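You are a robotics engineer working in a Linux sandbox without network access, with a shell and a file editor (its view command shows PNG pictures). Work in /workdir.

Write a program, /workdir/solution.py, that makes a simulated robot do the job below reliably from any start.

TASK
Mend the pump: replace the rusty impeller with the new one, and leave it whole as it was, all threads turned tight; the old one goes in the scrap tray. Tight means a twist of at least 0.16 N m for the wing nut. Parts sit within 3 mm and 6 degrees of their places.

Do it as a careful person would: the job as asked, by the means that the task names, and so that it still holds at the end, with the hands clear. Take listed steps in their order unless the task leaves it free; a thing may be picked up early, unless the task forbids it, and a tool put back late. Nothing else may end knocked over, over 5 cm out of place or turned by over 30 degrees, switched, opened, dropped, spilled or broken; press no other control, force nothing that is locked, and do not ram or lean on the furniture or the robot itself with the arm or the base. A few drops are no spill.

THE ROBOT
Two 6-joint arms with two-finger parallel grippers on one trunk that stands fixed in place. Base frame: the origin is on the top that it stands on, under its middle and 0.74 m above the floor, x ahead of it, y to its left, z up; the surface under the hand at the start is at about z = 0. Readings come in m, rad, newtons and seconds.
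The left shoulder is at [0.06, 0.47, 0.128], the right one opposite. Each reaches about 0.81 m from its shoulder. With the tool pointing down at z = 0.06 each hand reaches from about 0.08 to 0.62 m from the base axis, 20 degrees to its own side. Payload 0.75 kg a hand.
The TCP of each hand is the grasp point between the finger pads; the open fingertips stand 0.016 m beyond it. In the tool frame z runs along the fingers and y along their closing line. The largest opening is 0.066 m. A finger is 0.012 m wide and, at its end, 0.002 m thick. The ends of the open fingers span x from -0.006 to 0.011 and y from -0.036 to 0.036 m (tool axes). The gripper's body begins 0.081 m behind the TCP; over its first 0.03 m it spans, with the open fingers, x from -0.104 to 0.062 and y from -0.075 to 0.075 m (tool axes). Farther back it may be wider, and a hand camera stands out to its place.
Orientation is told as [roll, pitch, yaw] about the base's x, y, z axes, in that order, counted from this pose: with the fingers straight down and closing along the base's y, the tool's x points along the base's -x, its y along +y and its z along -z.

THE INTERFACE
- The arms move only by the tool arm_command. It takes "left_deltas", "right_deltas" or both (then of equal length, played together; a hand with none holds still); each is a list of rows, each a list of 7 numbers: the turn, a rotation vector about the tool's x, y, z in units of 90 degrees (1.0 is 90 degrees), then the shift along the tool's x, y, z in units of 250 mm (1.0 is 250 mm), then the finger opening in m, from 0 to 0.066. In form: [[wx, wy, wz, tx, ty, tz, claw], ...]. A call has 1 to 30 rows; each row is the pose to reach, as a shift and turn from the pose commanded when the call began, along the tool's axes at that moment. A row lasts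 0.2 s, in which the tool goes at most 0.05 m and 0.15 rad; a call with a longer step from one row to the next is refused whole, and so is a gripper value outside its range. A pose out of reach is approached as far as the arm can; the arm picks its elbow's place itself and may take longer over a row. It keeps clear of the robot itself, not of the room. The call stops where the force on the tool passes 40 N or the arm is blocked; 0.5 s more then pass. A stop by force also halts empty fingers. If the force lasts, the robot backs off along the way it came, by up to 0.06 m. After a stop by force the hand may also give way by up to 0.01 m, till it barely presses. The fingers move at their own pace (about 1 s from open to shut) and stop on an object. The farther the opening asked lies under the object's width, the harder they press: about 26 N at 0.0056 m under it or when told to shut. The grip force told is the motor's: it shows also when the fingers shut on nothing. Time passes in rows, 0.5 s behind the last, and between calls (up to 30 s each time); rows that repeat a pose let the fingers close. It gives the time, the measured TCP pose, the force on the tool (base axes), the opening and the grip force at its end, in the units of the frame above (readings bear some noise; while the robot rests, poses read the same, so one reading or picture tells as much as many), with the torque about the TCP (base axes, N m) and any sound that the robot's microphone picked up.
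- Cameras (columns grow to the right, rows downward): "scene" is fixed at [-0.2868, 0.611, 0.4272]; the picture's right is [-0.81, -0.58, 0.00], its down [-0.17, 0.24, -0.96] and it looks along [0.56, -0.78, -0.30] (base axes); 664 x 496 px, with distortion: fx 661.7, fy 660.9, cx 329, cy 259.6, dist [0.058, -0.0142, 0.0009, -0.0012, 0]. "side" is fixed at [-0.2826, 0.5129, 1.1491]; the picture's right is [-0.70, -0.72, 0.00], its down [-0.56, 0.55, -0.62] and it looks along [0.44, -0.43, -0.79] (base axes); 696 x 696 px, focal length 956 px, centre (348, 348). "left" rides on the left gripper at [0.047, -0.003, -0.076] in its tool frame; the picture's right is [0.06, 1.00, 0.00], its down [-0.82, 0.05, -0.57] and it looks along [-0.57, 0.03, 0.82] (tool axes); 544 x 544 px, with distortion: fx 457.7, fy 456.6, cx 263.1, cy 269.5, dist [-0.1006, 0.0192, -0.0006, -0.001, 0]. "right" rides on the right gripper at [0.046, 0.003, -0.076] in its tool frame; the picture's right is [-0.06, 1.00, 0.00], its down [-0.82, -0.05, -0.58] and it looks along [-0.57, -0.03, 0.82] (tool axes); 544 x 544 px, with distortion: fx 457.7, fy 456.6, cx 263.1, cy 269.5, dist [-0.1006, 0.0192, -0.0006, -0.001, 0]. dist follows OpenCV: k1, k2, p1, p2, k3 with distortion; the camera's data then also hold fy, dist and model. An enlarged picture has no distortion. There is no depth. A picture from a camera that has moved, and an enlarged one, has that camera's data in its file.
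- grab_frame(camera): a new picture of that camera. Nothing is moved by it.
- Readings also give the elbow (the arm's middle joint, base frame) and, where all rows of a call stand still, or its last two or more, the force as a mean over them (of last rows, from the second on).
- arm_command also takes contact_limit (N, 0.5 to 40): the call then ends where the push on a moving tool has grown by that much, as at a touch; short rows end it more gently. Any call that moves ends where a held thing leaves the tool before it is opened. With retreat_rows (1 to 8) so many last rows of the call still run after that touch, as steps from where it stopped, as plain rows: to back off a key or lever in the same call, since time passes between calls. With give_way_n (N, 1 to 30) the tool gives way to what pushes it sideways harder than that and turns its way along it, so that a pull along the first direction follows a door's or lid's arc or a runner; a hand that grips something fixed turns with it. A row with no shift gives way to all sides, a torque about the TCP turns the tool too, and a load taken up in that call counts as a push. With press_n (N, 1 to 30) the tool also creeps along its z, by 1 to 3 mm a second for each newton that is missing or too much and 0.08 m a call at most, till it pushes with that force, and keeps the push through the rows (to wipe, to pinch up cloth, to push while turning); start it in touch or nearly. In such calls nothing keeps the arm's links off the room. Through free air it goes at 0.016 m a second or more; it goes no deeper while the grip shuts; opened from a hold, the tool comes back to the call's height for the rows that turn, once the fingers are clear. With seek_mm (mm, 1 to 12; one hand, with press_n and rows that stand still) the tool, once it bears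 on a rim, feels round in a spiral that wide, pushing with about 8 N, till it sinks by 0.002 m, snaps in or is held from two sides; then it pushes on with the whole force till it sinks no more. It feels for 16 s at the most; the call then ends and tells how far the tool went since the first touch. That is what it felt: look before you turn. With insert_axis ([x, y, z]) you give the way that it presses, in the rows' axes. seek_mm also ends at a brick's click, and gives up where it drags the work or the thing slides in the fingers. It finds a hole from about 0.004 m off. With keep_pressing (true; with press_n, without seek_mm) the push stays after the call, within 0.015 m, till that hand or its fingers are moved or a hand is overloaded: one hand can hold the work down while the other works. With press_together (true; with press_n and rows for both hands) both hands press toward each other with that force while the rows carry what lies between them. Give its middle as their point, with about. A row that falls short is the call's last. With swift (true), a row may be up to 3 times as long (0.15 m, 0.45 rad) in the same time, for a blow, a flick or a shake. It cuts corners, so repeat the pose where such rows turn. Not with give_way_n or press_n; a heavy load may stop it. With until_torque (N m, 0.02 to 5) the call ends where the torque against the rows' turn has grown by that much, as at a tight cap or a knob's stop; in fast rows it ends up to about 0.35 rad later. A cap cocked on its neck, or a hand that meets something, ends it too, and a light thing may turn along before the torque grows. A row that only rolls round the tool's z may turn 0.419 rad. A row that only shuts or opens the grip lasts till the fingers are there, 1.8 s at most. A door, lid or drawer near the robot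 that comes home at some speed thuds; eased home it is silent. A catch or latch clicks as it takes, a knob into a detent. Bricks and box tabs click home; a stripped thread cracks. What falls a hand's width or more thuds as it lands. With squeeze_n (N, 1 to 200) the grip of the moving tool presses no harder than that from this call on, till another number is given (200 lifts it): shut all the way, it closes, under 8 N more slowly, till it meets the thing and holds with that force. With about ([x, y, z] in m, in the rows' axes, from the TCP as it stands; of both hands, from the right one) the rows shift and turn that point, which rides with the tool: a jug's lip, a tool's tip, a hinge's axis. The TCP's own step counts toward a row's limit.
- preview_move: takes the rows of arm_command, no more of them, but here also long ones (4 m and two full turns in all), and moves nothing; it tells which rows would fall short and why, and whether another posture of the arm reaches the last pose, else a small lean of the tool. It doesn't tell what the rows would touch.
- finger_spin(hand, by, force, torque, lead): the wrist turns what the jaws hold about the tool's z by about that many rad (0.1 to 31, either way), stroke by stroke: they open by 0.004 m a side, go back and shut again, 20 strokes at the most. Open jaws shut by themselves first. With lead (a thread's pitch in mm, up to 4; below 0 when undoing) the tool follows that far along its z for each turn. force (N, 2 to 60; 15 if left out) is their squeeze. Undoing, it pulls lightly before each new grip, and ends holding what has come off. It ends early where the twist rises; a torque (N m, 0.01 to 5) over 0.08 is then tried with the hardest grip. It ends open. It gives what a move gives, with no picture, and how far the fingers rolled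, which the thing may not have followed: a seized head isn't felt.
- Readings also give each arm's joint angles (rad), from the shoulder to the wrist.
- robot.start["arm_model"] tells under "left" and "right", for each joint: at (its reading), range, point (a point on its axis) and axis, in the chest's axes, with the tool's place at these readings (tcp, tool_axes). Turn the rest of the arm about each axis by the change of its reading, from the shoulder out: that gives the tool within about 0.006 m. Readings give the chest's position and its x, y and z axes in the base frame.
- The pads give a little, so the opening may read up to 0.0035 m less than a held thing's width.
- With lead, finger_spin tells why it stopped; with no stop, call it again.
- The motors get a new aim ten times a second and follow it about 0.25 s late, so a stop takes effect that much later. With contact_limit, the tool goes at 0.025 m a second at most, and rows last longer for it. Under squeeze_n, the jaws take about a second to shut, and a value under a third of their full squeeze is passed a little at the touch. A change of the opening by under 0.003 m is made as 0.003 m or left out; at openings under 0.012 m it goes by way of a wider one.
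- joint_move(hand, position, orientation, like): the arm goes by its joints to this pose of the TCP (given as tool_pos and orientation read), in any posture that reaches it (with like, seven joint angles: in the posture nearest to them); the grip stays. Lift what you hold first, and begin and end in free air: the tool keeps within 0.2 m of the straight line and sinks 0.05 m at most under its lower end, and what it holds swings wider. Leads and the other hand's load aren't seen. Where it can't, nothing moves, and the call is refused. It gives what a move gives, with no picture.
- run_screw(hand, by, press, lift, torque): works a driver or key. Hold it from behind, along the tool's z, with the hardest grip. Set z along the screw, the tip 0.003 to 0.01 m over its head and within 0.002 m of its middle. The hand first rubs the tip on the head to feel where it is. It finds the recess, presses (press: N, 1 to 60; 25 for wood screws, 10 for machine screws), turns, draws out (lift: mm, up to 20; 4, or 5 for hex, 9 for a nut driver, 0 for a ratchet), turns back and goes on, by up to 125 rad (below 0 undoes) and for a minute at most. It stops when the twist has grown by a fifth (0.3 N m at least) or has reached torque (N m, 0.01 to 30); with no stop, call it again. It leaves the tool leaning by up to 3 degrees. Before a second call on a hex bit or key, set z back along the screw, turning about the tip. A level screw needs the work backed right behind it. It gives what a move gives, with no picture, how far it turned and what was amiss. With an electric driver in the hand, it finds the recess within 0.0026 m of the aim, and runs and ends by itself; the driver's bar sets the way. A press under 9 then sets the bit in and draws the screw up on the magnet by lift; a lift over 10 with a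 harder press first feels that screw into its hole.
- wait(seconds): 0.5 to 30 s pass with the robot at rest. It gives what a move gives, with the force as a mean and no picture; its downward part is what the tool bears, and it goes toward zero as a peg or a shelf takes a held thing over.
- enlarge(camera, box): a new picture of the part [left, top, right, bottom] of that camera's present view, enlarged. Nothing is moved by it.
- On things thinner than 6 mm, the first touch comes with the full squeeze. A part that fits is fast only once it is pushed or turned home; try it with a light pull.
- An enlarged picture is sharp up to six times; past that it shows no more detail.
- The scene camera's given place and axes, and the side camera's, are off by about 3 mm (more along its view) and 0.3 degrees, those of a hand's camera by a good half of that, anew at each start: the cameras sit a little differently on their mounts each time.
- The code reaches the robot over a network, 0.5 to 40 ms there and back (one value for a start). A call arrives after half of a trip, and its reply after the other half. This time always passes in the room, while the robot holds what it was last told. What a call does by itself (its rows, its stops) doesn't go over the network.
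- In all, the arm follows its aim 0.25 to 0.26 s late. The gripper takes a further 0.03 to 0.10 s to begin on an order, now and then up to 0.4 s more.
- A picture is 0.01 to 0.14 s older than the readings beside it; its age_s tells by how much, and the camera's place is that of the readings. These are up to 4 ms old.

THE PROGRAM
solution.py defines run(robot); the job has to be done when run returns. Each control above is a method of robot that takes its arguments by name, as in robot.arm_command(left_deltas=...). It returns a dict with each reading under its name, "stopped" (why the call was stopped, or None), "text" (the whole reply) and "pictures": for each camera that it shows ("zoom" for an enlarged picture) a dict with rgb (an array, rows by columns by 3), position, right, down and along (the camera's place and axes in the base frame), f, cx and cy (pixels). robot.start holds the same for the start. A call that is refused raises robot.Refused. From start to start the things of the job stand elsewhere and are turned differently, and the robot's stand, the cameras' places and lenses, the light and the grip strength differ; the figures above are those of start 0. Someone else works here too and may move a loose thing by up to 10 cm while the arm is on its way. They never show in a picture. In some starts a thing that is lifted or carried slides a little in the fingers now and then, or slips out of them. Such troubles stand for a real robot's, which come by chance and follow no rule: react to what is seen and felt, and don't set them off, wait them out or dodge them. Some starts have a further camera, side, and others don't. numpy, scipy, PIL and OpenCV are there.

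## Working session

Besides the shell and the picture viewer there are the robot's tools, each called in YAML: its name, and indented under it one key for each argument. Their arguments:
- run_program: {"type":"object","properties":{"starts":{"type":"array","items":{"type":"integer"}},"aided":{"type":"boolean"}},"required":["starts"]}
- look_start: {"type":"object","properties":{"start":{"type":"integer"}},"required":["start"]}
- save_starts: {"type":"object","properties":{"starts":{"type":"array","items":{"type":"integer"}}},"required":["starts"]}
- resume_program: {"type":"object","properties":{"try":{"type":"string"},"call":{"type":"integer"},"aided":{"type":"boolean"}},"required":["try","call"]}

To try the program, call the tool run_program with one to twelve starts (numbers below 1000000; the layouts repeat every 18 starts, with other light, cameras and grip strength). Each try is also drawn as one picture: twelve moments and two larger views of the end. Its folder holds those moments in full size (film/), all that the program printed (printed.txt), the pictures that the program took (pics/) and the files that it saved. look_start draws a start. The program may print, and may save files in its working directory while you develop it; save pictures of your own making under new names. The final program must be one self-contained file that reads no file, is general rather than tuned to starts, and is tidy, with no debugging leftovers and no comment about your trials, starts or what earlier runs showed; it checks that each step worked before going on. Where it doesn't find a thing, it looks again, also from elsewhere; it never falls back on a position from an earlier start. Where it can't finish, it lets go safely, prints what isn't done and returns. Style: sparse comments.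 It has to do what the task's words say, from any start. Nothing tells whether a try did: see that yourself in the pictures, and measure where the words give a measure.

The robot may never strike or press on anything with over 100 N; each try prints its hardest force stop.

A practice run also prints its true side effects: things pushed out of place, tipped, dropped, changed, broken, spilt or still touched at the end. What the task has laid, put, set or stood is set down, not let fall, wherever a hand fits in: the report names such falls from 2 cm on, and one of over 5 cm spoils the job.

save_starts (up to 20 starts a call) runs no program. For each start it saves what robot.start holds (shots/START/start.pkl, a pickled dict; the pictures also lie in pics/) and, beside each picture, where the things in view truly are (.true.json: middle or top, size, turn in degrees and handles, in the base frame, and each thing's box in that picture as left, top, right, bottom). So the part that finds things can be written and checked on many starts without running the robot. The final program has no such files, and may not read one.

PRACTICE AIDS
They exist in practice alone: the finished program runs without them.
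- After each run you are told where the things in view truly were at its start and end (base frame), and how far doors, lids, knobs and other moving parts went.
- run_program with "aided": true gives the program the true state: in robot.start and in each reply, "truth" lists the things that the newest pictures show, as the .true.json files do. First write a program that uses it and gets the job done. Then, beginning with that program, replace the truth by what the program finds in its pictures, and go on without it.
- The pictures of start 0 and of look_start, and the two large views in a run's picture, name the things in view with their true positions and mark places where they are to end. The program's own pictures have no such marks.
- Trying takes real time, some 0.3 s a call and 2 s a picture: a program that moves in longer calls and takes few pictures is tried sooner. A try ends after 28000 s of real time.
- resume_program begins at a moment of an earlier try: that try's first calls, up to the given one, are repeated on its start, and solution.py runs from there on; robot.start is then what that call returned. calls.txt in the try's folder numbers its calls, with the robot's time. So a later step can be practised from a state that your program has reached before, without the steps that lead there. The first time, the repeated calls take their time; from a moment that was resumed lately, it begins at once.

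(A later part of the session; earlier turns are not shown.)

```bash
cd /workdir && cat src/g_hand.py
```

```text
# ---------------------------------------------------------------- finding, picking up, setting down

class Handling(Bench):
    # Spreads of a part's pose: on the table; in the fingers, as gripped and after sliding (tool axes).
    STANDING = [.01, .01, .0012, .004, .004, 1]
    GRIPPED = [.0015, .0007, .002, .015, .015, .2]
    SLID = [.003, .0007, .005, .03, .15, .2]

    def __init__(self, robot):
        super().__init__(robot)
        self.tray = Part("scrap tray", TRAY, "red", .03)
        self.sides = itertools.cycle((-0.3, -1.3, 0.5))

    def in_tray(self, point):
        return self.tray.pose is not None and np.all(np.abs(carry(inv(self.tray.pose), point)[:2]) < (0.055, 0.045))

    def floor(self, part, place):
        """This place, at the height of what a part stands on there."""
        on_plate = np.all(np.abs(carry(inv(self.pump), place)[:2]) < (0.056, 0.062))
        return np.r_[place[:2], 0.006 * on_plate + 0.004 * (part is not self.tray and self.in_tray(place))]

    def hints(self, views, part):
        """Places where the part's colour shows, the likeliest first."""
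        places = self.open_table()
        for *middle, radius in ((0, 0, .065), (.06, .47, .16), (.06, -.47, .16), (*self.pump[:2, 3], .048)):
            places = places[np.linalg.norm(places[:, :2] - middle, axis=1) > radius]
        found = likely_places(views, part.colour, part.body, part.around, places, 4, 0.3)
        if part.pose is not None:
            found.sort(key=lambda f: max(np.linalg.norm(f[1][:2] - part.pose[:2, 3]) - 0.11, 0) - 0.2 * f[0])
        return [place for _, place in found]

    def arm_for(self, point, wanted=None):
        for arm in [wanted or self.nearest(point)] + self.arms:
            if self.reaches(arm, point):
                return arm
        return self.nearest(point)

    def recognise(self, view, part, place, reach):
        """The part's pose, if it shows within reach of this place."""
        best = None
        if place[2] < 0.05:
            fit = locate(view, part.model, upright(self.floor(part, place)), (reach, reach, 0), self.STANDING, np.pi)
            note("inspect", part.name, fit, upright(place))
            best = fit if fit.score > part.model.plain and fit.share > 0.4 else None
        if part.dropped:
            fits = locate_anyhow(view, part.model, place + [0, 0, 0.5 * part.top], reach + 0.3 * part.radius)
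            fit = max((f for f in fits if self.credible(view, part, f)), key=lambda f: f.evidence, default=None)
            note("anyhow", part.name, *((fit, upright(place)) if fit else ()))
            if fit and (best is None or fit.evidence > 1.2 * best.evidence):
                best = fit
        return best and best.pose

    def credible(self, view, part, fit):
        """Whether a fit is plain to see, has the part's colour, and rests on something."""
        points = carry(fit.pose, part.model.points[::10])
        return (fit.score > part.model.plain and fit.share > 0.5 and points[:, 2].min() > -0.004
                and min(points[:, 2].min(), self.clearance(points, part).min()) < 0.006
                and view.shows(view.colour(part.colour), carry(fit.pose, part.body)).mean() > 0.25)

    def spot(self, view, part, place):
        """The part's pose, at this place or else where its colour shows nearby."""
        pose = self.recognise(view, part, place, 0.06 if place[2] > 0.05 and part.fallen else 0.01)
        if pose is None:
            for hint in self.hints([view], part):
                if pose is None and np.linalg.norm(hint[:2] - place[:2]) < 0.14:
                    pose = self.recognise(view, part, hint, 0.012 + 0.3 * part.radius)
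        return pose

    def inspect(self, part, place, wanted=None):
        """Look for the part from close above this place; from two sides if it lies askew. Gives the arm that saw it."""
        before = part.pose, part.fallen
        for again in range(4):
            point = place + [0, 0, part.height]
            arm = self.arm_for(point, wanted)
            yaw = next(self.sides) * arm.sign if part.dropped else self.best_yaw(arm, point, part.opening, part)
            view = self.watch(arm, point, min(place[2] + 0.05 + 1.2 * part.radius, 0.21), yaw, part)
            pose = self.spot(view, part, place)
            if pose is None:
                break
            self.keep(part, pose)
            off = np.linalg.norm(part.foot[:2] - place[:2])
            if (again and off < 0.006) if part.askew else off < 0.02:
                return arm
            place = part.foot
        if before[1]:
            part.pose, part.fallen = before
        return None

    @staticmethod
    def keep(part, pose):
        """Note where a part lies; if it stands upright, in the like turn that is nearest to the last known."""
        was = 0 if part.pose is None else heading(part.pose)
        part.pose, part.fallen = pose, False
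        if not part.askew:
            part.pose = upright(pose[:3, 3], was + wrap(heading(pose) - was, part.model.period))

    def guesses(self, part, wanted):
        """Where to look: where it was, on the pump, where its colour shows from above, and so all over the table."""
        stations = [(arm, np.array([x, y * arm.sign, 0]), -0.8) for arm in self.arms for x, y in ((.17, .1), (.2, .3), (.4, .3), (.4, .1))]
        if part.pose is not None:
            place = part.pose[:3, 3] * [1, 1, 0]
            away = np.linalg.norm(place[:2] - self.pump[:2, 3])
            if not part.fallen or away > 0.06:
                yield place if part.fallen else part.foot
            if part.fallen and away < 0.16:
                yield self.pump[:3, 3]
            stations = [(self.arm_for(place, wanted), place, yaw) for yaw in (0, -1.5)] + stations
        for arm, point, yaw in stations:
            yield from self.hints([self.watch(arm, point, 0.2, yaw * arm.sign, part)], part)[:2]

    def find(self, part, wanted=None):
        tried = []
        for place in self.guesses(part, wanted):
            if all(np.linalg.norm(place - old) > 0.015 for old in tried[1:]):
                tried.append(place)
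                arm = self.inspect(part, place, wanted)
                if arm:
                    return arm
        part.dropped = part is not self.tray
        raise Trouble(f"the {part.name} was not found")

    def close_on(self, arm, part, yaw):
        """Bring the open fingers down round the part, and shut them."""
        above = pointing_down(part.pose[:3, 3] + [0, 0, part.top + 0.024], yaw)
        self.travel(arm, above)
        arm.grip(part.opening)
        arm.settle(above, 1.2 * MM, 3 * MM, tries=4)
        if not part.seated:
            fit = locate(self.look(arm, part), part.model, part.pose, (.004, .004, 0), self.STANDING, 0.1)
            note("last look", part.name, fit, part.pose)
            if fit.score < 0.8 * part.model.plain:
                raise Trouble(f"the {part.name} is no longer where it was")
            self.keep(part, fit.pose)
        goal = pointing_down(part.pose[:3, 3] + [0, 0, part.height], yaw)
        if not arm.move(goal, step=0.008):
            raise Trouble(f"the fingers were stopped above the {part.name}")
        arm.settle(goal, 0.7 * MM, 1 * MM, tries=6)
        self.shut(arm, part)

    def shut(self, arm, part, across=None):
        opening, width = arm.opening, arm.grip(0)
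        note("shut", part.name, width)
        if not (abs(width - across) < 0.005 if across else -0.0025 < width - part.width < 0.0018):
            arm.grip(opening)
            raise Trouble(f"the fingers missed the {part.name}")
        arm.held, part.arm, part.grip = part, arm, inv(arm.pose) @ part.pose
        if not across:
            part.grip[1, 3] = 0

    def let_go(self, arm, rise=0.04):
        arm.bear()
        part = arm.held
        part.pose, part.arm, arm.held = arm.pose @ part.grip, None, None
        arm.grip(part.opening)
        if rise:
            arm.move(lift(arm.pose, rise), step=0.012)

    def check_grip(self, arm):
        """See how the part sits in the fingers now. Gives the picture, and whether the part showed."""
        part, view, tool = arm.held, arm.look(), arm.pose
        prior = view.blockers.pop()[1]
        axes = np.kron(np.eye(2), np.abs(tool[:3, :3]))
        firm = locate(view, part.model, prior, (.002, .002, 0), axes @ self.GRIPPED, 0.25)
        slid = locate(view, part.model, prior, (.004, .004, .008), axes @ self.SLID, 0.25)
        fit = slid if slid.score > 1.15 * firm.score else firm
        note("grip" if fit is firm else "grip SLID %.2f" % firm.score, part.name, fit, prior)
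        shows = fit.score > 0.8 * part.model.plain
        if shows:
            part.grip = inv(tool) @ fit.pose
        view.blockers.append((part.model, tool @ part.grip))
        return view, shows

    def pick_up(self, part, wanted=None):
        for _ in range(6):
            arm = self.find(part, wanted)
            point = part.pose[:3, 3] + [0, 0, part.height]
            turns = (heading(part.pose), np.pi) if part.model is NUT else ()
            yaw = self.best_yaw(arm, point, part.opening, part, *turns)
            room = np.hstack(self.room(part, pointing_down(point, yaw), part.opening, part.width)).min()
            note("room", room)
            if part.askew or room < 0 and part.dropped:
                self.set_right(part)
            else:
                self.close_on(arm, part, yaw)
                arm.move(lift(arm.pose, 0.02), step=0.01)
                self.check_grip(arm)
                return arm
        raise Trouble(f"the {part.name} does not stay upright")

    def hover(self, arm, point, rise):
        """Hold the part upright above this point. Gives its pose once it stands there, and a picture."""
        part = arm.held
        yaw = self.best_yaw(arm, point + [0, 0, part.height], part.opening, part)
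        pose = upright(point, yaw + heading(pointing_down((0, 0, 0)) @ part.grip))
        self.travel(arm, lift(pose @ inv(part.grip), rise))
        return pose, self.check_grip(arm)[0]

    def set_down(self, arm, pose):
        part = arm.held
        goal = pose @ inv(part.grip)
        arm.move(lift(goal, 0.006), lift(goal, -0.002), step=0.006)
        for _ in range(8):
            if arm.bear(-6)[2] > -0.6 * MM:
                break
        note("set down", part.name, gap(arm.pose, goal))
        if arm.pose[2, 3] > goal[2, 3] + 0.008:
            raise Trouble(f"something lies under the {part.name}")
        self.let_go(arm, part.top + 0.012)
        part.pose, part.dropped = upright((*part.pose[:2, 3], pose[2, 3]), heading(part.pose)), False

    def put_aside(self, arm, arms=None):
        spot = next(self.free_spots(arm.held, arms or [arm], self.pump, 0.085))
        self.shunned.append(spot)
        self.set_down(arm, self.hover(arm, spot, 0.025)[0])
        self.shunned.pop()

    def fetch(self, part, arm):
        """Get the part into this hand, by way of the table if only the other one reaches it."""
        for _ in range(4):
            holder = part.arm or self.pick_up(part, arm)
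            if holder is arm:
                return
            self.put_aside(holder, self.arms)
        raise Trouble(f"the {part.name} is out of reach")

    def recover(self):
        """Let go of whatever is fast to the pump or held awry, and lift the hand clear."""
        arm = self.working
        if arm and arm.held and arm.held.seated:
            self.let_go(arm)
        elif arm:
            arm.move(lift(arm.pose, np.clip(0.2 - arm.pose[2, 3], 0, 0.04)), step=0.01)
            arm.jump(arm.pose)
            if arm.held and arm.held.awry:
                self.stand_up(arm)

    # ------------------------------------------------------------ parts that have tumbled

    @staticmethod
    def holds(part):
        """Ways to grip a part where it lies, with the hand not too far from upright: tool pose in the part's axes, width."""
        for point, line, width in PINCHES[part.model]:
            for flip, pitch, depth in itertools.product((0, np.pi), np.arange(36) * 10 * DEG, (8, 12)):
                hold = frame(point, swing(unit(Y + 1e-6), line) @ rot(pitch * Y) @ rot(flip * Z)) @ frame((-3.5 * MM, 0, -depth * MM))
                if (part.pose @ hold)[2, 2] < -0.55:
                    x, y, z = carry(inv(hold), part.model.points).T / MM
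                    out = np.abs(y) - width / MM / 2
                    swept = (z < 18) & (np.abs(x - 0.08 * (z + 28)) < 11 - 0.27 * z) & (out > 1.5) & (out < 16 - 0.47 * z)
                    if not swept.any() and z.min() > -45:
                        yield hold, width

    @staticmethod
    def uprights(part, grip):
        """Which ways may be up, in the tool's axes, when the part is set down from this grip, and how it then leans; least first."""
        ups = dome(86 * DEG, 5 * DEG) * [1, 1, -1]
        table = (carry(grip, part.model.vertices[::3]) @ ups.T).min(0)
        ups = ups[((GRIPPER @ ups.T).min(0) > table + 0.008) & ((finger_points(0.05) @ ups.T).min(0) > table)]
        leans = np.arccos(np.clip(ups @ grip[:3, 2], -1, 1))
        return ups[np.argsort(leans)], np.sort(leans)

    def plan_pinch(self, part):
        """The arm, grip, width and opening that leave the hand room and let it stand the part up best."""
        plans = []
        for hold, width in self.holds(part):
            goal, leans = part.pose @ hold, self.uprights(part, inv(hold))[1]
            tried = sum(np.exp(-np.linalg.norm(gap(goal, M) / ([0.03] * 3 + [0.3] * 3))) for M in part.pinched)
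            for slack, risk in ((0.014, 0), (0.008, 0.5)):
                opening = np.clip(width + slack, 0.013, 0.066)
                fingers, body = self.room(part, goal, opening, width)
                ahead = self.clearance(carry(goal @ frame((0, 0, -0.04)), GRIPPER), part)
                low = [carry(goal, points)[:, 2].min() for points in (finger_points(opening), GRIPPER)]
                if len(leans) and low[0] > -0.001 and min(low[1], body.min(), ahead.min()) > 0.006 and fingers.min() > -0.008:
                    left = 4 * max(leans[0] - 0.3, 0) if leans[0] < part.steady else 3 + 2 * max(leans[0] - 1.5, 0)
                    cost = left + lean(goal @ frame(R=DOWN)) + 3 * tried + risk + 0.5 * (width < 0.005)
                    cost += 0.3 * np.exp(-np.r_[fingers, body - 0.006] / 0.003).sum()
                    plans += [(cost + self.stretch(arm, goal) + 0.2 * abs(arm.yaw(goal) - arm.middle), arm, hold, width, opening)
                              for arm in self.arms]
        for cost, arm, hold, width, opening in sorted(plans, key=lambda plan: plan[0])[:400]:
            if all(arm.posture(lift(part.pose @ hold @ frame((0, 0, -back)), rise)) is not None for back, rise in ((0, 0), (.04, .02))):
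                note("plan", cost, arm.side, width, opening, (part.pose @ hold)[:3, 2] * MM, self.uprights(part, inv(hold))[1][0] / DEG)
                return arm, hold, width, opening
        return None

    def drag(self, part):
        """Put the shut fingers on a part that can't be gripped where it lies, and draw it toward open ground."""
        points, hand = carry(part.pose, part.model.points), hand_points(0)
        top = points[np.argmax(points[:, 2] - 0.5 * np.linalg.norm(points[:, :2] - part.foot[:2], axis=1))]
        pulls = lathe([(0.045, 0)], n=16)[0]
        pull = pulls[np.argmax(sum(self.clearance(part.foot + k * pulls + [0, 0, 0.015], part) for k in (0.3, 0.6, 1)))]
        plans = []
        for arm, yaw, up in itertools.product(self.arms, np.arange(-120, 121, 30) * DEG, dome(55 * DEG, 15 * DEG)):
            goal = frame(top, swing(Z, up)) @ pointing_down((0, 0, 0), arm.middle + yaw) @ frame((-3.5 * MM, 0, -0.015))
            way = [goal @ frame((0, 0, -0.05)), goal, nudge(goal, np.r_[pull, 0, 0, 0])]
            room = min(self.clearance(carry(W, hand), part, under=W is goal).min() for W in way)
            if room > 0.002 and carry(goal, GRIPPER)[:, 2].min() > 0.012:
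                plans.append((0.3 * self.stretch(arm, goal) - 0.2 * up[2] - 20 * min(room, 0.012), arm, way))
        for _, arm, way in sorted(plans, key=lambda plan: plan[0]):
            if all(arm.posture(W) is not None for W in way):
                note("drag", part.name, arm.side, pull, way[1][:3, 2] * MM)
                self.travel(arm, way[0])
                arm.grip(0)
                arm.move(way[1], step=0.008)
                arm.settle(way[1], 1.5 * MM, 1.5 * MM, tries=3)
                arm.move(lift(way[1], -0.006), lift(way[2], -0.006), lift(way[2], 0.03), step=0.005)
                part.pose, part.fallen = nudge(part.pose, np.r_[pull, 0, 0, 0]), True
                return
        raise Trouble(f"the {part.name} lies where no hand gets at it")

    def set_right(self, part):
        """Take a part that lies askew or hemmed in, with the hand tilted as needed, and stand it up in a free place."""
        plan = self.plan_pinch(part)
        if plan is None or sum(np.linalg.norm(M[:2, 3] - part.foot[:2]) < 0.03 for M in part.pinched) > 2:
            part.pinched = []
            return self.drag(part)
        arm, hold, width, opening = plan
        goal = part.pose @ hold
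        part.pinched.append(goal)
        self.travel(arm, goal @ frame((0, 0, -0.04)))
        arm.grip(opening)
        arm.settle(goal @ frame((0, 0, -0.03)), 1.2 * MM, 3 * MM, tries=4)
        fit = locate(self.look(arm, part), part.model, part.pose, (.006, .006, .005), [.005] * 3 + [.06] * 3, 0.1)
        note("last look", part.name, fit, part.pose)
        part.pose, part.fallen = fit.pose, True
        if fit.score < 0.8 * part.model.plain:
            raise Trouble(f"the {part.name} does not lie as it seemed to")
        goal[:3, 3] = carry(fit.pose, hold[:3, 3])
        arm.move(goal, step=0.008)
        arm.settle(goal, 0.8 * MM, 1 * MM, tries=6)
        if carry(goal, finger_points(width))[:, 2].min() < 0.004:
            arm.sink(goal)
            arm.bear(over=goal)
        self.shut(arm, part, width)
        part.fallen, part.awry, part.pinched = False, True, []
        arm.move(lift(arm.pose, 0.03), step=0.005)
        self.stand_up(arm)

    def stand_poses(self, arm):
        """Poses of the hand in which the held part touches the table in a free place, as nearly upright as can be.

        If it would topple even so, it is laid down with its foot away from the shoulder, which suits the next grip.
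        """
        part, poses = arm.held, []
        ups, leans = self.uprights(part, part.grip)
        stands = leans[0] < part.steady
        costs = (4 * leans if stands else np.abs(leans - 100 * DEG)) + ups[:, 2]
        spots = list(itertools.islice(self.free_spots(part, [arm], arm.pose, 0.11), 6))
        for i, (rank, spot), yaw in itertools.product(np.argsort(costs)[:60:3], enumerate(spots), np.arange(-120, 121, 20) * DEG):
            M = upright((0, 0, 0), arm.middle + yaw) @ frame(R=swing(DOWN @ ups[i], Z) @ DOWN)
            outward = unit(spot[:2] - arm.points[0, :2])
            if stands or unit((M @ part.grip)[:2, 2]) @ outward < -0.85:
                points = carry(M @ part.grip, part.model.vertices)
                M[:3, 3] = spot - [*points.mean(0)[:2], points[:, 2].min()]
                poses.append((costs[i] + 0.1 * rank + 0.1 * abs(yaw) - M[:2, 2] @ outward, M))
        return [M for _, M in sorted(poses, key=lambda pose: pose[0])]

    def stand_up(self, arm):
        """Set down a part that is held awry; it settles the rest of the way by itself."""
        part = arm.held
        for goal in self.stand_poses(arm):
            way = [goal, lift(goal, 0.05), goal @ frame((0, 0, -0.045))]
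            if self.clearance(np.array([carry(W, hand_points(0.066)) for W in way])).min() > 0.015:
                if all(arm.posture(W) is not None for W in way):
                    break
        else:
            raise Trouble(f"no room to stand the {part.name} up")
        spot = carry(goal @ part.grip, part.model.middle) * [1, 1, 0]
        self.shunned.append(spot)
        self.travel(arm, lift(goal, 0.02))
        self.shunned.pop()
        arm.move(goal, step=0.006)
        arm.settle(goal, 3 * MM, 1.5 * MM, tries=3)
        note("stand up", part.name, gap(arm.pose, goal), lean(goal @ part.grip) / DEG, goal[:3, 2] * MM, spot)
        part.pose, part.awry, part.arm, arm.held = upright(spot), False, None, None
        arm.grip(0.066)
        arm.move(arm.pose @ frame((0, 0, -0.045)), step=0.008)
        part.fallen = True
```

```bash
cd /workdir && cat src/h_job.py src/i_run.py
```

```text
# ---------------------------------------------------------------- the job

class Job(Handling):
    PITCH = 1.25 * MM
    TIGHT = 0.5  # N m as read, which includes the wrist's own friction
    ON_VANES = 26.5 * MM

    def __init__(self, robot):
        super().__init__(robot)
        self.nuts = [Part(f"{side} wing nut", NUT, "grey", .018, .0157, .048) for side in ("left", "right")]
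        self.cover = Part("cover", COVER, "grey", .029, .0291, .05)
        self.old = Part("rusty impeller", IMPELLER, "rust", .029, .0173, .034)
        self.new = Part("new impeller", IMPELLER, "brass", .029, .0175)
        self.parts = self.nuts + [self.cover, self.old, self.new, self.tray]

    def prepare(self):
        views = self.survey()
        for part, y, z in zip(self.parts, (STUD, -STUD, 0, 0), (.102, .102, .092, .08)):
            part.pose = part.seat = self.pump @ frame((0, y, z - MIDDLE))
            part.seated = True
        self.new.seat = self.old.seat
        for part in (self.tray, self.new):
            part.pose = next((upright(place) for place in self.hints(views, part)), None)
        for arm in self.arms:
            self.calibrate(arm)

    def fitter(self, part):
        """The arm whose shoulder is nearer to the part's seat."""
        return min(self.arms, key=lambda arm: self.stretch(arm, part.seat))

    def handy(self, part, arm):
        """This arm, unless the part's seat is a long stretch for it."""
        fitter = self.fitter(part)
        return arm if self.stretch(arm, part.seat) < max(self.stretch(fitter, part.seat), 0.52) + 0.02 else fitter

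    def look_at_seat(self, arm, part, rise):
        """The part's pose on its seat, where it may stand up to rise higher or lower than thought."""
        for yaw in (-0.3, -1.2):
            view = self.watch(arm, part.pose[:3, 3] + [0, 0, 0.01], part.pose[2, 3] + 0.055 + 0.6 * part.radius, yaw * arm.sign, part)
            if part.model is not IMPELLER:
                del view.blockers[1:]
            prior = upright((*part.seat[:2, 3], part.pose[2, 3]))
            fit = locate(view, part.model, prior, (.001, .001, rise), [.0007, .0007, rise, .03, .03, 1], np.pi)
            note("seat", part.name, fit, part.seat)
            if fit.score > 0.8 * part.model.plain:
                return fit.pose
        if part.pose[2, 3] > part.seat[2, 3] + 0.005:
            part.seated, part.fallen, part.dropped = False, True, True
        raise Trouble(f"the {part.name} does not show on its seat")

    # ------------------------------------------------------------ wing nuts

    def nut_pose(self, nut, yaw):
        return upright(nut.seat[:3, 3] + [0, 0, max(nut.turns, 0) * self.PITCH], yaw)

    def take_hold(self, arm, nut):
        yaw = arm.middle + wrap(heading(self.look_at_seat(arm, nut, 0.002)) - arm.middle, np.pi)
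        nut.pose = self.nut_pose(nut, yaw)
        self.close_on(arm, nut, yaw)

    def stroke(self, arm, nut, way, **options):
        """Turn the nut to the end of the wrist's half turn; way is 1 to undo, -1 to tighten. False if a twist ends it."""
        start = arm.yaw()
        free = arm.roll(start - arm.middle - way * np.pi / 2, **options)
        nut.turns += (arm.yaw() - start) / (2 * np.pi)
        nut.pose = self.nut_pose(nut, arm.yaw())
        return free

    def regrip(self, arm, nut, way):
        yaw = arm.yaw() - way * np.pi
        self.let_go(arm, 0)
        nut.pose = self.nut_pose(nut, yaw)
        arm.roll(way * np.pi)
        arm.settle(pointing_down(nut.pose[:3, 3] + [0, 0, nut.height], yaw), 0.8 * MM, 1 * MM, tries=3)
        self.shut(arm, nut)

    @staticmethod
    def is_caught(arm):
        """A light pull on the nut."""
        rise = arm.bear(11, rows=3)[2]
        note("pull", rise)
        if rise < 2.5 * MM:
            arm.bear()
        return rise < 2.5 * MM

    def undo(self, nut):
        arm = self.fitter(nut)
        self.take_hold(arm, nut)
        while nut.turns < 12:
            self.stroke(arm, nut, 1)
            if nut.turns > 4.4 and not self.is_caught(arm):
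                nut.seated, nut.thread = False, nut.turns
                note("turns", nut.turns)
                arm.move(lift(arm.pose, 0.015), step=0.006)
                self.check_grip(arm)
                return
            self.regrip(arm, nut, 1)
        raise Trouble(f"the {nut.name} does not come off")

    def start_nut(self, nut):
        arm = self.bring(nut)
        seat = nut.seat @ upright((0, 0, 0), arm.middle + np.pi / 2 - heading(nut.seat @ inv(nut.grip)))
        goal = self.offer(arm, nut, COVERED_PUMP, seat, 0.0122)
        arm.sink(goal)
        note("on stud", gap(arm.pose, goal))
        arm.bear(-5, over=goal)
        nut.seated, nut.turns = True, nut.thread
        self.stroke(arm, nut, -1)
        if not self.is_caught(arm):
            nut.seated = False
            raise Trouble(f"the {nut.name} does not catch")
        return arm

    def is_tight(self, arm):
        """Twist on, step by step. True once the nut stands a twist well over the one asked for."""
        for _ in range(9):
            arm.send([arm.command @ upright((0, 0, 0), 0.04)] * 3)
            twist = arm.read("torque")[2]
            note("twist", twist, heading(arm.pose) / DEG)
            if twist > self.TIGHT:
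                return True
        return False

    def screw_on(self, nut):
        if nut.seated:
            arm = self.fitter(nut)
            self.take_hold(arm, nut)
        else:
            arm = self.start_nut(nut)
            self.regrip(arm, nut, -1)
        for _ in range(30):
            if self.stroke(arm, nut, -1, step=0.4 if nut.turns > 2.5 else 0.2, until_torque=0.25):
                self.regrip(arm, nut, -1)
            elif self.is_tight(arm):
                break
        else:
            raise Trouble(f"the {nut.name} does not get tight")
        note("tight at", nut.turns)
        self.let_go(arm)
        if nut.turns > 1.8:
            self.undo(nut)
            raise Trouble(f"the {nut.name} jams before it is down")
        nut.turns, nut.pose = 0.0, upright(nut.seat[:3, 3], heading(nut.pose))

    # ------------------------------------------------------------ putting parts on

    def bring(self, part):
        """Get the part into a hand that works well at its seat."""
        holder = part.arm or self.pick_up(part, self.fitter(part))
        arm = self.handy(part, holder)
        self.fetch(part, arm)
        return arm

    @staticmethod
    def like_seat(part, yaw):
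        """Of the seat's like turns, the one that brings the hand nearest to this heading."""
        turn = yaw - heading(part.seat @ inv(part.grip))
        return part.seat @ upright((0, 0, 0), turn - wrap(turn, part.model.period))

    def line_up(self, arm, part, pump, seat, height):
        """Hold the part this high over its seat, by eye. Gives the hand's pose with the part seated."""
        self.travel(arm, lift(seat @ inv(part.grip), height))
        for _ in range(3):
            view, shows = self.check_grip(arm)
            held = inv(part.grip)
            note("held", held[:3, 3], lean(DOWN @ held[:3, :3]))
            if not shows or lean(DOWN @ held[:3, :3]) > 0.1 or np.linalg.norm(held[:2, 3]) > 0.0035 or held[2, 3] > part.height + 0.008:
                self.put_aside(arm)
                raise Trouble(f"the {part.name} sits badly in the fingers")
            fit = Fit(view, pump, self.pump, self.pump, [.001] * 3 + [.004] * 3)
            note("pump", "pump", fit, self.pump)
            goal = (fit.pose if fit.score > 0.25 else self.pump) @ inv(self.pump) @ seat @ held
            miss = gap(lift(goal, height), arm.pose)
            arm.settle(lift(goal, height), 0.5 * MM, tries=8)
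            if np.abs(miss * [1, 1, 0.5, .03, .03, .03]).max() < 1.5 * MM:
                break
        return goal

    def offer(self, arm, part, pump, seat, tip):
        """Start the part on its studs or shaft, which it meets tip above its seat; feel round if it rests on them."""
        goal = self.line_up(arm, part, pump, seat, tip + 0.0035)
        for x, y in ((0, 0), (0, 0), (1, 0), (-1, 0), (0, 1), (0, -1)):
            aim = nudge(goal, np.array([1.2 * x, 1.2 * y, tip / MM - 4, 0, 0, 0]) * MM)
            for _ in range(2):
                arm.settle(aim, 0.5 * MM, 1.5 * MM, tries=3)
                note("enter", part.name, gap(arm.pose, goal), arm.read("contact_force"))
                if arm.pose[2, 3] < goal[2, 3] + tip - 2 * MM and np.linalg.norm(gap(arm.pose, goal)[:2]) < 2.5 * MM:
                    return goal
        raise Trouble(f"the {part.name} does not go on")

    # ------------------------------------------------------------ cover

    def uncover(self, cover):
        arm = self.fitter(cover)
        self.close_on(arm, cover, self.best_yaw(arm, cover.seat[:3, 3] + [0, 0, cover.height], cover.opening))
        cover.seated = False
        arm.move(lift(arm.pose, 0.035), step=0.005)
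        self.check_grip(arm)

    def fit_cover(self):
        cover = self.cover
        arm = self.bring(cover)
        awkward = abs(arm.yaw(cover.seat @ inv(cover.grip)) - arm.middle) > 2
        seat = self.like_seat(cover, -0.3 * arm.sign) if awkward else cover.seat
        goal = self.offer(arm, cover, OPEN_PUMP, seat, 0.0183)
        arm.move(lift(goal, 0.002), step=0.004)
        height = arm.sink(goal) - goal[2, 3]
        note("cover", height, gap(arm.pose, goal))
        if height > 1.8 * MM:
            raise Trouble("the cover does not go down on the housing")
        self.let_go(arm)
        cover.pose, cover.seated = seat, True

    # ------------------------------------------------------------ impellers

    def impeller_height(self, arm, part):
        height = self.look_at_seat(arm, part, 0.008)[2, 3] - part.seat[2, 3]
        part.pose = lift(part.seat, height)
        return height

    def set_right(self, part):
        off = gap(part.pose, part.seat)
        if part.model is IMPELLER and np.linalg.norm(off[:2]) < 2.5 * MM and off[2] < 15 * MM and lean(part.pose) < 5 * DEG:
            part.seated, part.dropped = True, False
            raise Trouble(f"the {part.name} has slid onto the shaft")
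        super().set_right(part)

    def work_loose(self, arm, over, rise):
        """Rock the impeller from side to side under a light pull, which walks it up a tight shaft. True once it is off."""
        start, pull, shove = arm.pose[2, 3], 5.0, 8.0
        for side in (1, -1) * 14:
            gain = arm.exert(arm.level(over) @ frame(R=rot([0.065 * side, 0, 0])), shove * side * over[:3, 1] + [0, 0, pull])[2]
            pull = np.clip(pull + np.clip(0.5 - gain / MM, -1, 0.4), 2, 14)
            shove *= np.clip(24 / (np.linalg.norm(arm.read("contact_force")[:2]) + 1), 0.9, 1.03)
            if arm.pose[2, 3] - start > rise:
                break
        note("rocked", arm.pose[2, 3] - start, gap(arm.pose, over), pull, shove)
        for _ in range(8):
            if arm.pose[2, 3] > over[2, 3] + 0.024:
                return True
            if arm.bear(max(pull, 7) + 3, over=over)[2] < 1.5 * MM:
                break
        return False

    def extract(self, old):
        arm = self.handy(old, self.arm_for(self.tray.pose[:3, 3]))
        away = old.seat[:2, 3] - arm.points[0, :2]
        over = pointing_down(old.seat[:3, 3] + [0, 0, old.height], np.arctan2(away[1], away[0]) + arm.sign * np.pi / 2)
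        height = self.impeller_height(arm, old)
        self.travel(arm, lift(over, height + 0.03))
        arm.grip(0.026)
        arm.settle(lift(over, height + 0.03), 1 * MM, 3 * MM, tries=4)
        arm.move(lift(over, height + 0.002), step=0.008)
        for _ in range(20):
            height = arm.sink(over) - old.seat[2, 3] - self.ON_VANES
            note("impeller at", height)
            old.pose = lift(old.seat, height)
            self.shut(arm, old)
            if self.work_loose(arm, over, 5.5 * MM if height < 9 * MM else 9 * MM):
                old.seated = False
                old.grip[2, 3] += 2 * MM
                arm.move(lift(over, 0.035), step=0.006)
                self.check_grip(arm)
                return
            arm.bear(over=over)
            old.arm = arm.held = None
            arm.grip(0.026)
        raise Trouble("the rusty impeller does not come off")

    def scrap(self):
        old, tray = self.old, self.tray
        if old.seated:
            self.extract(old)
        for _ in range(5):
            if old.arm is None:
                self.find(old, self.find(tray))
                if self.in_tray(old.foot) and not old.dropped:
                    return
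            arm = self.arm_for(tray.pose[:3, 3])
            self.fetch(old, arm)
            if self.find(tray, arm) is arm:
                pose, view = self.hover(arm, self.floor(old, tray.pose[:3, 3]), 0.035)
                fit = locate(view, TRAY, tray.pose, (.004, .004, 0), self.STANDING, 0.05)
                note("tray", tray.name, fit, tray.pose)
                if fit.score > TRAY.plain:
                    self.set_down(arm, pose)
        raise Trouble("the rusty impeller is not in the scrap tray")

    @staticmethod
    def push_on(arm, goal):
        """Push the impeller down its shaft, harder while it does not give, then with a wiggle. Gives the height it ends at."""
        push, stalls, lowest, forces = 8.0, 0, arm.pose[2, 3] - goal[2, 3], []
        for side in (1, -1) * 30:
            entering = lowest > 13.5 * MM
            wiggle = np.array([0, 0, 0.03 * stalls] if entering else [0.015 * min(stalls, 4), 0, 0]) * side
            arm.exert(arm.level(goal) @ frame(R=rot(wiggle)), (0, 0, -push))
            forces.append(arm.read("contact_force")[2])
            off = gap(arm.pose, goal)
            if np.linalg.norm(off[:2]) > 3.5 * MM:
                return np.inf
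            if arm.stopped:
                push, stalls = push - 5, stalls + 1
            elif off[2] < lowest - 0.3 * MM:
                lowest, stalls = off[2], stalls * (not entering) // 2
            elif max(forces[-2:]) < (17 if entering else 28) and push < 36:
                push += 3
            else:
                stalls += 1
            if stalls > (0 if lowest < 1.2 * MM else 7):
                break
        note("pushed", off, push, forces[-1], stalls)
        return lowest

    def fit_impeller(self):
        new, arm = self.new, self.fitter(self.new)
        if not new.seated:
            arm = self.bring(new)
            goal = self.offer(arm, new, OPEN_PUMP, self.like_seat(new, -0.3 * arm.sign), 0.0186)
            if self.push_on(arm, goal) > 11 * MM:
                raise Trouble("the new impeller does not go down the shaft")
            new.seated = True
            self.let_go(arm)
        for _ in range(3):
            if self.impeller_height(arm, new) < 1.4 * MM:
                return
            self.close_on(arm, new, -0.3 * arm.sign)
            self.push_on(arm, new.seat @ inv(new.grip))
            self.let_go(arm)
        raise Trouble("the new impeller does not go home")

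    # ------------------------------------------------------------ the order of things

    def take_off(self, part, unseat):
        if part.seated:
            unseat(part)
        if part.arm or part.dropped:
            self.put_aside(part.arm or self.pick_up(part))

    def clear_hands(self):
        for arm in self.arms:
            if arm.held:
                self.put_aside(arm)
            self.park(arm)

    def lay_down(self):
        """Lower whatever is still held till it rests on something, and let go."""
        for arm in self.arms:
            if arm.held:
                arm.sink(arm.pose)
                self.let_go(arm)

    def steps(self):
        return [("find the pump", self.prepare),
                *[(f"find the {part.name}", self.find, part) for part in (self.new, self.tray)],
                *[(f"take off the {nut.name}", self.take_off, nut, self.undo) for nut in self.nuts],
                ("take off the cover", self.take_off, self.cover, self.uncover),
                ("put the rusty impeller in the scrap tray", self.scrap),
                ("fit the new impeller", self.fit_impeller),
                ("fit the cover", self.fit_cover),
                *[(f"screw on the {nut.name}", self.screw_on, nut) for nut in self.nuts],
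                *[(f"check that the {nut.name} is tight", self.screw_on, nut) for nut in self.nuts],
                ("check the scrap tray", self.scrap)]

    def attempt(self, name, step, *arguments, tries=12):
        for k in range(tries):
            try:
                if k:
                    self.recover()
                step(*arguments)
                return True
            except (Trouble, self.link.robot.Refused, np.linalg.LinAlgError) as trouble:
                print(f"While trying to {name}: {trouble}")
        return False


def run(robot):
    job = Job(robot)
    steps = job.steps()
    while steps and job.attempt(*steps[0]):
        steps.pop(0)
    if steps:
        job.attempt("let go", job.recover, tries=2)
    if not job.attempt("clear the hands", job.clear_hands, tries=3):
        job.attempt("let go", job.lay_down, tries=1)
        steps.append(("clear the hands",))
    print("Not done: " + "; ".join(step[0] for step in steps) if steps else "The pump is mended.")
```

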